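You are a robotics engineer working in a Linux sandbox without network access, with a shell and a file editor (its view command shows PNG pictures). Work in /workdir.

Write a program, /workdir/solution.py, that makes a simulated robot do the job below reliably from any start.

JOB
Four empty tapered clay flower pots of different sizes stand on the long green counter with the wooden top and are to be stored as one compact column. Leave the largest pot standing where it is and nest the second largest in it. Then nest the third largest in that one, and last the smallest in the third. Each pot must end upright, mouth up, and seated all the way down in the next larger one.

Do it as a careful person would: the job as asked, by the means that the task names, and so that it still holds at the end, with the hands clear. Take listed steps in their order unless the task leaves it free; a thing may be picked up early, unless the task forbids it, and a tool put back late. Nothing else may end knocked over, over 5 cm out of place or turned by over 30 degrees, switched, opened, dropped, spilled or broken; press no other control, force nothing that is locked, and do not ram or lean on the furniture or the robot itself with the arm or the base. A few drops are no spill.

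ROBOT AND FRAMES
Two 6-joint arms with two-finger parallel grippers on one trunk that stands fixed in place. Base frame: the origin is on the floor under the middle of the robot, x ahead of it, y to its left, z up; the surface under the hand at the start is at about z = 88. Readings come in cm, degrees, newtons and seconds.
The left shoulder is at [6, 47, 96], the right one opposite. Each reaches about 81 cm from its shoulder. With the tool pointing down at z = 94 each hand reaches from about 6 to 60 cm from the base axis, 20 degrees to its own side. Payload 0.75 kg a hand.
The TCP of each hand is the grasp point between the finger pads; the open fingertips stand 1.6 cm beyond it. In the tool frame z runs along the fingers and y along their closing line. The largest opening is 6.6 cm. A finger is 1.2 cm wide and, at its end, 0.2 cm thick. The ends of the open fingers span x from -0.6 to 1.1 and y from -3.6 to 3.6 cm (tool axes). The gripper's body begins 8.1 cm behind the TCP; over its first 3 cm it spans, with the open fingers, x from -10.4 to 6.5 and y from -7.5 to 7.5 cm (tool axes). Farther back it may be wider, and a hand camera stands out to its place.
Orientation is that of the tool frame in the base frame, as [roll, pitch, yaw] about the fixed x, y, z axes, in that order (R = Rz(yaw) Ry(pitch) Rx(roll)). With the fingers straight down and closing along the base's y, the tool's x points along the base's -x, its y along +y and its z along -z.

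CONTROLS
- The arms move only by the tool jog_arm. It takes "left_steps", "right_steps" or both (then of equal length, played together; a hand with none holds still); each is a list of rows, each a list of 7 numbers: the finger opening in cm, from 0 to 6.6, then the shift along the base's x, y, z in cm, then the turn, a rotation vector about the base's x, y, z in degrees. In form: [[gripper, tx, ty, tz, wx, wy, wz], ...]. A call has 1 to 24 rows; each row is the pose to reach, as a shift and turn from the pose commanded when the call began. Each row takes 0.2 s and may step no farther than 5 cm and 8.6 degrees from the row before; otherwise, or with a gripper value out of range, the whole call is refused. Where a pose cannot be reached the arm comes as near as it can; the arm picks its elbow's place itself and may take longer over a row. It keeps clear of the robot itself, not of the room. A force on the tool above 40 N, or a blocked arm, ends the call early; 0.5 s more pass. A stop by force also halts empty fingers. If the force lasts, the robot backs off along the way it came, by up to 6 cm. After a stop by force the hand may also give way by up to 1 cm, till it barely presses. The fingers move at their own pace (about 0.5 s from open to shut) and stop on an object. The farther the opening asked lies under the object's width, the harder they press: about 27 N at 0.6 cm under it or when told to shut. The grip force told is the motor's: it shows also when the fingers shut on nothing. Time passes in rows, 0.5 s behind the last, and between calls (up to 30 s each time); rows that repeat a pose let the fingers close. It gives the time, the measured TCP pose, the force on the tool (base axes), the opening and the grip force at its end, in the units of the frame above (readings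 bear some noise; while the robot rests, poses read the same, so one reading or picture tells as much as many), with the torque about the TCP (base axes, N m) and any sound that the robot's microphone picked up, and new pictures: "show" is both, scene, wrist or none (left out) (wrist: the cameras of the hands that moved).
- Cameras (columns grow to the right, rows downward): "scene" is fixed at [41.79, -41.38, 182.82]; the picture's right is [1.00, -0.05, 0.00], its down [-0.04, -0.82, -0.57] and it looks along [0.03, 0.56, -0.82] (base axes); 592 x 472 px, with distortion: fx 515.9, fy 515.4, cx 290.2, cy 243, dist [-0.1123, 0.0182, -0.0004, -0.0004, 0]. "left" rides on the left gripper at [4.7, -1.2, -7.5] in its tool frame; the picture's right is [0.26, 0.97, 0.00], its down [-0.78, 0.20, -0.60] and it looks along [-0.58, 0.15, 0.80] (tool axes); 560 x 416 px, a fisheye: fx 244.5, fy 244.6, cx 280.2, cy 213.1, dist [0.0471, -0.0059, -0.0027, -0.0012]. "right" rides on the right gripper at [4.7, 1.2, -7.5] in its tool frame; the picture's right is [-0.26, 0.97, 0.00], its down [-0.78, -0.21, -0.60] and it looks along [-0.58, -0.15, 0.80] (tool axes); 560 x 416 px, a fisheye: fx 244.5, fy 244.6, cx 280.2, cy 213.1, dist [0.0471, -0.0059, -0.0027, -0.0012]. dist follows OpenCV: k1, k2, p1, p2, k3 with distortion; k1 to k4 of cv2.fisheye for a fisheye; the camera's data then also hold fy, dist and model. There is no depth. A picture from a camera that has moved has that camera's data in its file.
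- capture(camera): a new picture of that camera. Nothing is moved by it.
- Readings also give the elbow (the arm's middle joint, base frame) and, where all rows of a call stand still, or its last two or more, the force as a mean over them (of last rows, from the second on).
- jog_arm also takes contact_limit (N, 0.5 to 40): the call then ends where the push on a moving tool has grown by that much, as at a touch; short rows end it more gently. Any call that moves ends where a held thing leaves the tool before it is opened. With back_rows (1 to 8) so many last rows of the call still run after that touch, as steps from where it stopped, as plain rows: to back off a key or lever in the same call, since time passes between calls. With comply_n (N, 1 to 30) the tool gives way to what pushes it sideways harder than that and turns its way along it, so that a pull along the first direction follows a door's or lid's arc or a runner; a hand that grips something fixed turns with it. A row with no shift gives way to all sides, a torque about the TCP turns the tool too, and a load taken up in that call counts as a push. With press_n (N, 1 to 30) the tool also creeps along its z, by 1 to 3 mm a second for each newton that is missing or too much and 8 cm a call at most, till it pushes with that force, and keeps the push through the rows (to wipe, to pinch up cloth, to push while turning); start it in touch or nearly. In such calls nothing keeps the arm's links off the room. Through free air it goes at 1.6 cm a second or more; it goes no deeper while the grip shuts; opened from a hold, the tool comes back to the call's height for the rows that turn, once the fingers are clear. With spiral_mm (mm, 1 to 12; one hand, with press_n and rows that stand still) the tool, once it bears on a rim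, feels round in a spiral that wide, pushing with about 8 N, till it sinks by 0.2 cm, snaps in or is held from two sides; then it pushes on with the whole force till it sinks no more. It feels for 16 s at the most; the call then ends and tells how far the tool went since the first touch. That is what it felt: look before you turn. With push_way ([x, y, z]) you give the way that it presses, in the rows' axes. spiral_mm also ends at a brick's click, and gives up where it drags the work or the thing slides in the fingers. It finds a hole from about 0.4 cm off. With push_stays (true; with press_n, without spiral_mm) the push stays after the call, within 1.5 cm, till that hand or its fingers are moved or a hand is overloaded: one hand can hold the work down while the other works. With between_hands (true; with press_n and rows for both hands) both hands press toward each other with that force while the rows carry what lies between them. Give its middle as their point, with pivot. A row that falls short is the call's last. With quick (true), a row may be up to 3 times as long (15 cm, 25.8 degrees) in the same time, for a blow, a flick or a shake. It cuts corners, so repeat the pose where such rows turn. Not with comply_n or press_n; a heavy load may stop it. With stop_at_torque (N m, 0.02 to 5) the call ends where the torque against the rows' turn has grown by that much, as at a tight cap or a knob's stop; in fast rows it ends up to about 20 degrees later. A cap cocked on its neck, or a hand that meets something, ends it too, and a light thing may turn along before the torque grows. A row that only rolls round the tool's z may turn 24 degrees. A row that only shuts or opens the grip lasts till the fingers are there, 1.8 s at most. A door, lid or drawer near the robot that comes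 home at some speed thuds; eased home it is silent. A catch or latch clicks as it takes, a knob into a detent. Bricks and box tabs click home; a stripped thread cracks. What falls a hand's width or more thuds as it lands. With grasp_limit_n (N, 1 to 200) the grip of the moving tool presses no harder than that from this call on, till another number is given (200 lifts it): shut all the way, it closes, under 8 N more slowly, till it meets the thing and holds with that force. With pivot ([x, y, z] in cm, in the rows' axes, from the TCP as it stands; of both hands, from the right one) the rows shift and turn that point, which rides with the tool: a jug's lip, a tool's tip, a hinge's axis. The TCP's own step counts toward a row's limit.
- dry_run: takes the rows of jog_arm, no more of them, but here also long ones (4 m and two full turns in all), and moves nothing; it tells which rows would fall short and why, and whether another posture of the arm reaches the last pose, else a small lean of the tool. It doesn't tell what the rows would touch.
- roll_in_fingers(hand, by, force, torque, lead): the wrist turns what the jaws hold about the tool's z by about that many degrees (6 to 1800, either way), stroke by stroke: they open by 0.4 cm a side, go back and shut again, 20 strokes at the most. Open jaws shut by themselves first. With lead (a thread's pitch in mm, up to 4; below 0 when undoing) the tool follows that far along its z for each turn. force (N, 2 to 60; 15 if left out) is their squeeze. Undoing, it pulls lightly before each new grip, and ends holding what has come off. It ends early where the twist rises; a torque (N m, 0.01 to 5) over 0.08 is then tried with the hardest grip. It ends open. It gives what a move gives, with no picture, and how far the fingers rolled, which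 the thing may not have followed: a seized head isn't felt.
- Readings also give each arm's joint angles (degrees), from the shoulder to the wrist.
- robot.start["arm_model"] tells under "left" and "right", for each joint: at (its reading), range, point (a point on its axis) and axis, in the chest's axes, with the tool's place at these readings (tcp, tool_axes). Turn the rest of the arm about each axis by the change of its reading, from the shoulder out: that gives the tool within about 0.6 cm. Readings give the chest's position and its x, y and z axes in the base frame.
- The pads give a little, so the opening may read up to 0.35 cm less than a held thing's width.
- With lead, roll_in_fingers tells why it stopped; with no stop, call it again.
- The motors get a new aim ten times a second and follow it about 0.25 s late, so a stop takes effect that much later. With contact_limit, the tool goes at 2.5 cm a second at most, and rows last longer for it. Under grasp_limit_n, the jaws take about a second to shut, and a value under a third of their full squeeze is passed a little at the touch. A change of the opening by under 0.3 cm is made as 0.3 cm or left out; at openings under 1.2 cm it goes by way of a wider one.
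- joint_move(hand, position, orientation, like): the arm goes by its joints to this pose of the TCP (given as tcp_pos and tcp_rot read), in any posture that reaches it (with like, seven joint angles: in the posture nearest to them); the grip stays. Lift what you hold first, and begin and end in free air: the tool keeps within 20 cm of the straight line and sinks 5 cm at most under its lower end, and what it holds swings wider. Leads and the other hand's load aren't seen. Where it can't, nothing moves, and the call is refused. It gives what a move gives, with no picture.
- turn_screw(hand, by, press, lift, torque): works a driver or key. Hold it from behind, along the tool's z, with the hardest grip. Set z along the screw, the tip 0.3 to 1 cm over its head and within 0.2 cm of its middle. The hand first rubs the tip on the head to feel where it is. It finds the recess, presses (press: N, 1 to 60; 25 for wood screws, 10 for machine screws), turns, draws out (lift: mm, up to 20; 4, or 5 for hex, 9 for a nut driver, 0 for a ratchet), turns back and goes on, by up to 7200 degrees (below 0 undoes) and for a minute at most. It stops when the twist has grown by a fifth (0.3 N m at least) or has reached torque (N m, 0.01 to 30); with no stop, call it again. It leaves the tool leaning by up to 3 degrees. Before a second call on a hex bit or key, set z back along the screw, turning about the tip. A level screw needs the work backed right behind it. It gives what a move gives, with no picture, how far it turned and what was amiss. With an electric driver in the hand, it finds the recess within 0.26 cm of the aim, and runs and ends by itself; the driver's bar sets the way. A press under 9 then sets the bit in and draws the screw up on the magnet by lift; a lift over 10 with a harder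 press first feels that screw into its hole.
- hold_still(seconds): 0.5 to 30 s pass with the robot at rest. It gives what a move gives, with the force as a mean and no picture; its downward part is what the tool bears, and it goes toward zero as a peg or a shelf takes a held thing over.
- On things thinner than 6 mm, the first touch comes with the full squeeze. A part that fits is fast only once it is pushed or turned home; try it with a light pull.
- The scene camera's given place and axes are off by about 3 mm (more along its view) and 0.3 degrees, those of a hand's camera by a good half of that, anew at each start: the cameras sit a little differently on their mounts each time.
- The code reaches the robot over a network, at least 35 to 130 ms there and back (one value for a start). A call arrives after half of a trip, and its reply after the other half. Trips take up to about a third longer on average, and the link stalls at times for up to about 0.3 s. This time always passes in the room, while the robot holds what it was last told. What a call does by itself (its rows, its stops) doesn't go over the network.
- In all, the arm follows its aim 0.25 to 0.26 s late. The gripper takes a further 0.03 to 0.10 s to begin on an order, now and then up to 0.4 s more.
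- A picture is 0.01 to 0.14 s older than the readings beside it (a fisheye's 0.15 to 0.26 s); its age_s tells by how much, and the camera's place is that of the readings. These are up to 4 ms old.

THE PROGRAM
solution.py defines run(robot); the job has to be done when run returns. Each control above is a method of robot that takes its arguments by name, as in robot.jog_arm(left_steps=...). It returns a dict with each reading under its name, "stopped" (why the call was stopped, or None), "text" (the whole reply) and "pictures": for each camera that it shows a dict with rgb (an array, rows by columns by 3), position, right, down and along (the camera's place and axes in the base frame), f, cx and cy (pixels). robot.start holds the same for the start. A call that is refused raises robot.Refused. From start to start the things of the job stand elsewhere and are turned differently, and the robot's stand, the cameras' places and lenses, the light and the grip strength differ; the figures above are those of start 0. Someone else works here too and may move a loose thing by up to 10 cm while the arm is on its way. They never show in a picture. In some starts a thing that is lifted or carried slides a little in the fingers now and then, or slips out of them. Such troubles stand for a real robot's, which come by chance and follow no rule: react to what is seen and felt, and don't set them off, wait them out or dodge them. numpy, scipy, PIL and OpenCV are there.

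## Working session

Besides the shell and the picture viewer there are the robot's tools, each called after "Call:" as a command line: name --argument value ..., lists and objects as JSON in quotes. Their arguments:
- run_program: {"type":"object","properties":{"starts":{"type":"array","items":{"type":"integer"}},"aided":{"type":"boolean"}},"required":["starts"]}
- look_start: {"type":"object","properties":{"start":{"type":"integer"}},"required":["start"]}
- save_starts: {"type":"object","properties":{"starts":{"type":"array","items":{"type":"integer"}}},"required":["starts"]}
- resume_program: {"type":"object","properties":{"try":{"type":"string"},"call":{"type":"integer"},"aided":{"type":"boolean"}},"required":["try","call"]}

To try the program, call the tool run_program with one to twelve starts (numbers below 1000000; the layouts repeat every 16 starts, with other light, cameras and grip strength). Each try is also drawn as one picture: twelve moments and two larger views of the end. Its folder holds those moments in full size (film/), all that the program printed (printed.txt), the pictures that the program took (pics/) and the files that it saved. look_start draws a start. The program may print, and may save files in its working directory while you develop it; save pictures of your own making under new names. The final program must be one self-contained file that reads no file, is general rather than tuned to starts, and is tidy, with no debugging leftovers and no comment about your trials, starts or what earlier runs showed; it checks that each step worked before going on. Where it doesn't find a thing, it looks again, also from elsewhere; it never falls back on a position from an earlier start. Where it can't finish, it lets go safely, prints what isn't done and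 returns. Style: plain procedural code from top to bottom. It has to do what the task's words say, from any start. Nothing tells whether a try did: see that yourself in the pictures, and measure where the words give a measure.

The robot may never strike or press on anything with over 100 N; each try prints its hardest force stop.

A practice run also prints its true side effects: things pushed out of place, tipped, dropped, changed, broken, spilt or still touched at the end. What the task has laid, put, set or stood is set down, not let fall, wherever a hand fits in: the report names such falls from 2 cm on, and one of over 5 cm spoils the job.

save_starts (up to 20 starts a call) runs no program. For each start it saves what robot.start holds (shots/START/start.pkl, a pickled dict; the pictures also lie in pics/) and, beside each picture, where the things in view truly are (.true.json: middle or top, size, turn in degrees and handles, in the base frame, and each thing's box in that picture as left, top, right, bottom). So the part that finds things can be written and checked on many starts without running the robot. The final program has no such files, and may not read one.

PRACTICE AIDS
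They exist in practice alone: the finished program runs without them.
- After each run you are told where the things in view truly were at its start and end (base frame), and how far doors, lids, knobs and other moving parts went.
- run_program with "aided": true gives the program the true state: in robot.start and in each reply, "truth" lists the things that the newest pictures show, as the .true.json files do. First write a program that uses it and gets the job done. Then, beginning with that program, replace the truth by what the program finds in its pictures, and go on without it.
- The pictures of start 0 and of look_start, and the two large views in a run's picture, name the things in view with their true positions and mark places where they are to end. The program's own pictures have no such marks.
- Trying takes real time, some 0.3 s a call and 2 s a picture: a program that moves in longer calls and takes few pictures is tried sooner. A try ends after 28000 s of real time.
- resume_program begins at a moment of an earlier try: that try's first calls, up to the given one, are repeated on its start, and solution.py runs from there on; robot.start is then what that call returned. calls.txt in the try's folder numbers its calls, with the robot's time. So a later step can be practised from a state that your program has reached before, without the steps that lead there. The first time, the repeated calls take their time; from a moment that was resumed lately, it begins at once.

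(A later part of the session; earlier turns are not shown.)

View /workdir/tmp/sA.png

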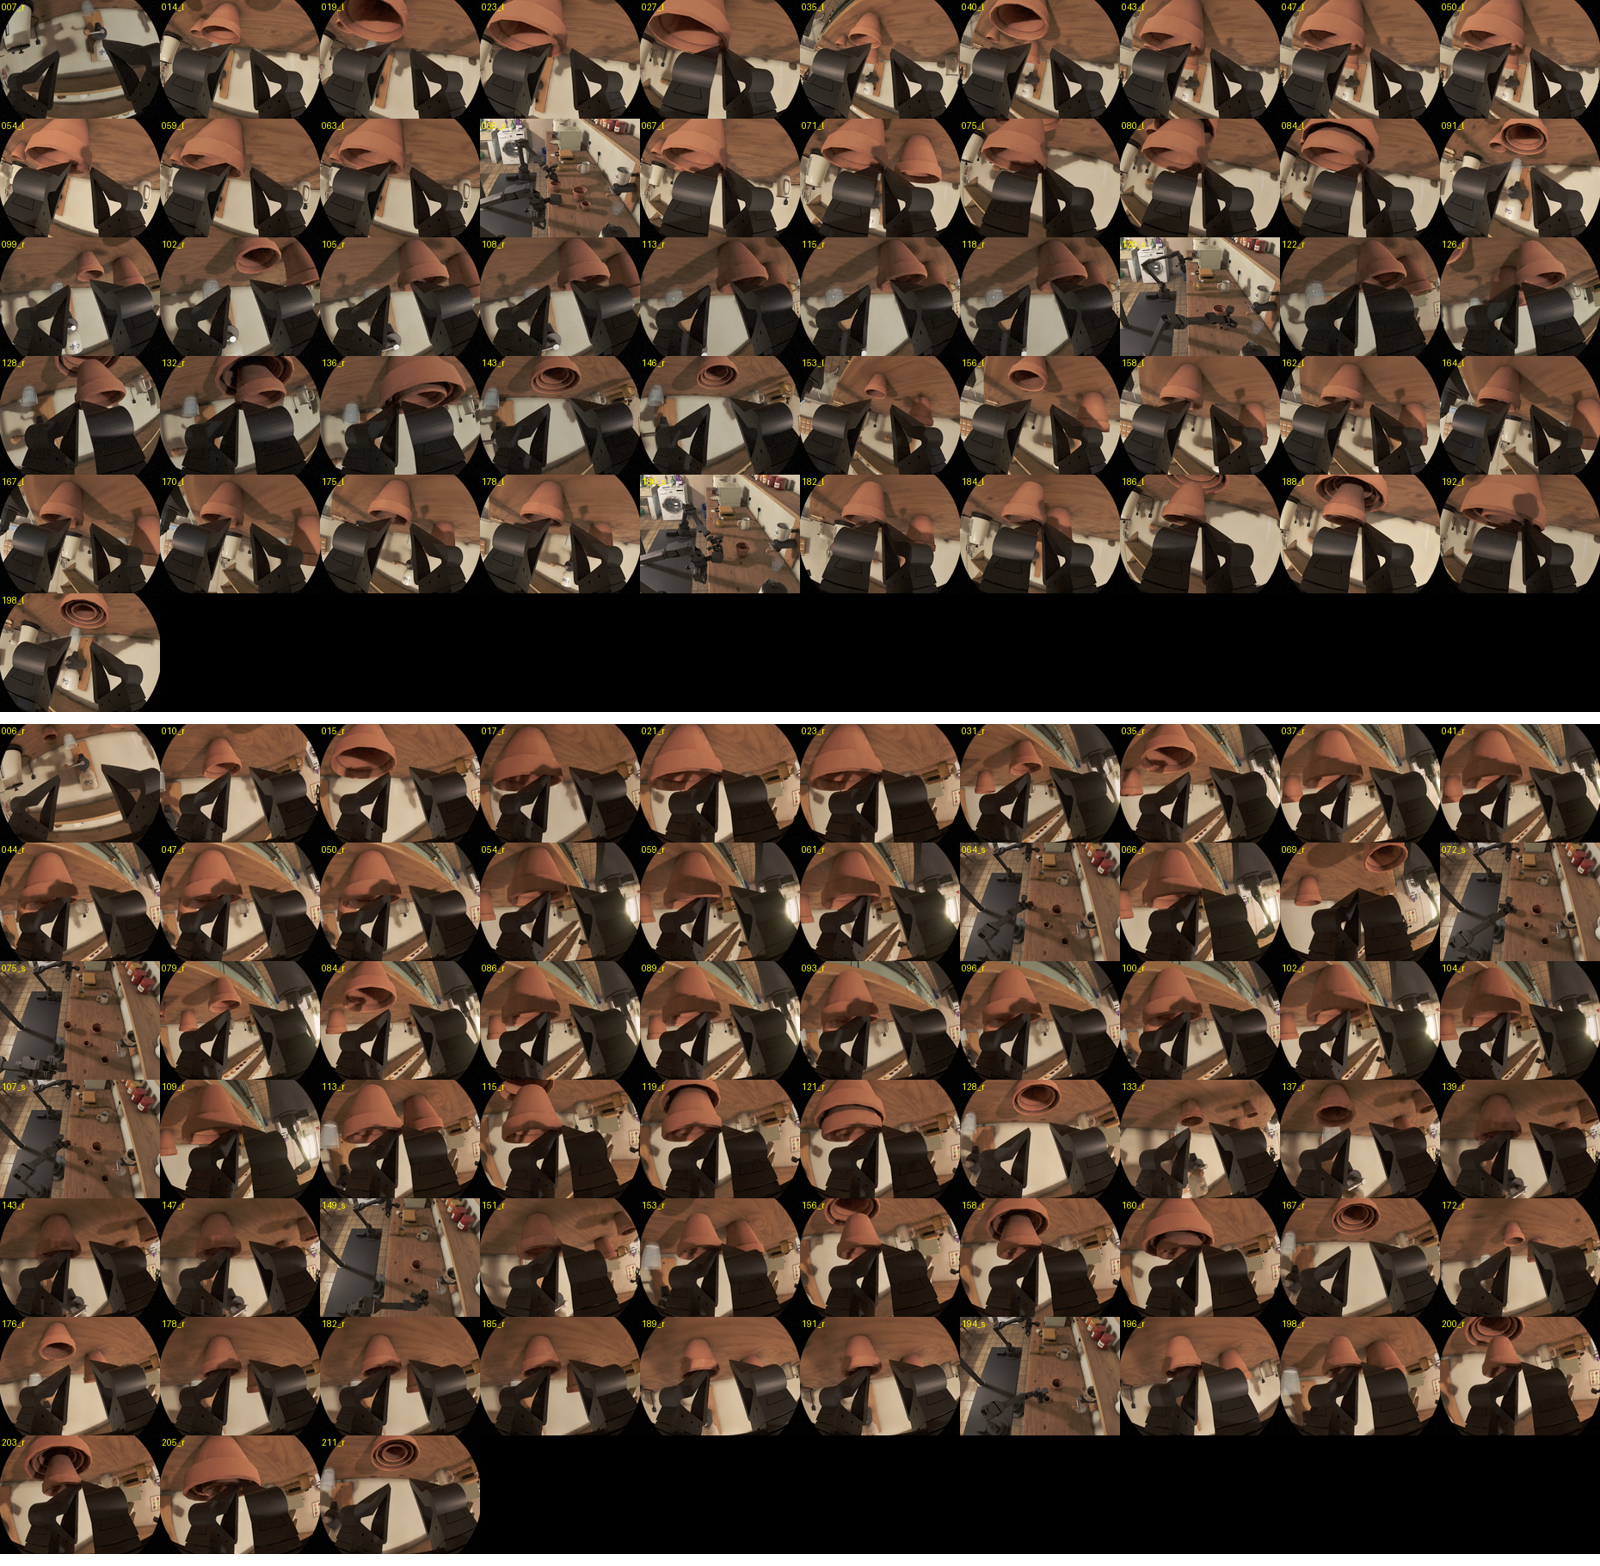

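View /workdir/tmp/sB.png

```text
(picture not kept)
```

```bash
cd /workdir; cmp solution.py runs/052_start143/solution.py && echo "same as tested"; grep -n "^import\|^from\|open(\|truth\|print(\|pickle\|sleep" solution.py; grep -n -i "trial\b\|start [0-9]\|earlier run\|debug" solution.py; awk 'length>120' solution.py | wc -l; cat runs/052_*/printed.txt 2>/dev/null | wc -c
```

```text
same as tested
8:import cv2
9:import numpy as np
10:from scipy.ndimage import map_coordinates
11:from scipy.spatial.transform import Rotation
1408:                print(f"Not done: the pot of {rest:.0f} cm is not seated in the column.")
400:    for trial in range(14):
401:        if trial >= len(starts):
404:            base = best if trial % 2 else pot
407:        fit = fit_pot(view, starts[trial], pot, (doubt[0] / 2, doubt[1] / 2, lean / 2), mask, (10, 7, 5, 4, 4, 4))
0
0
```

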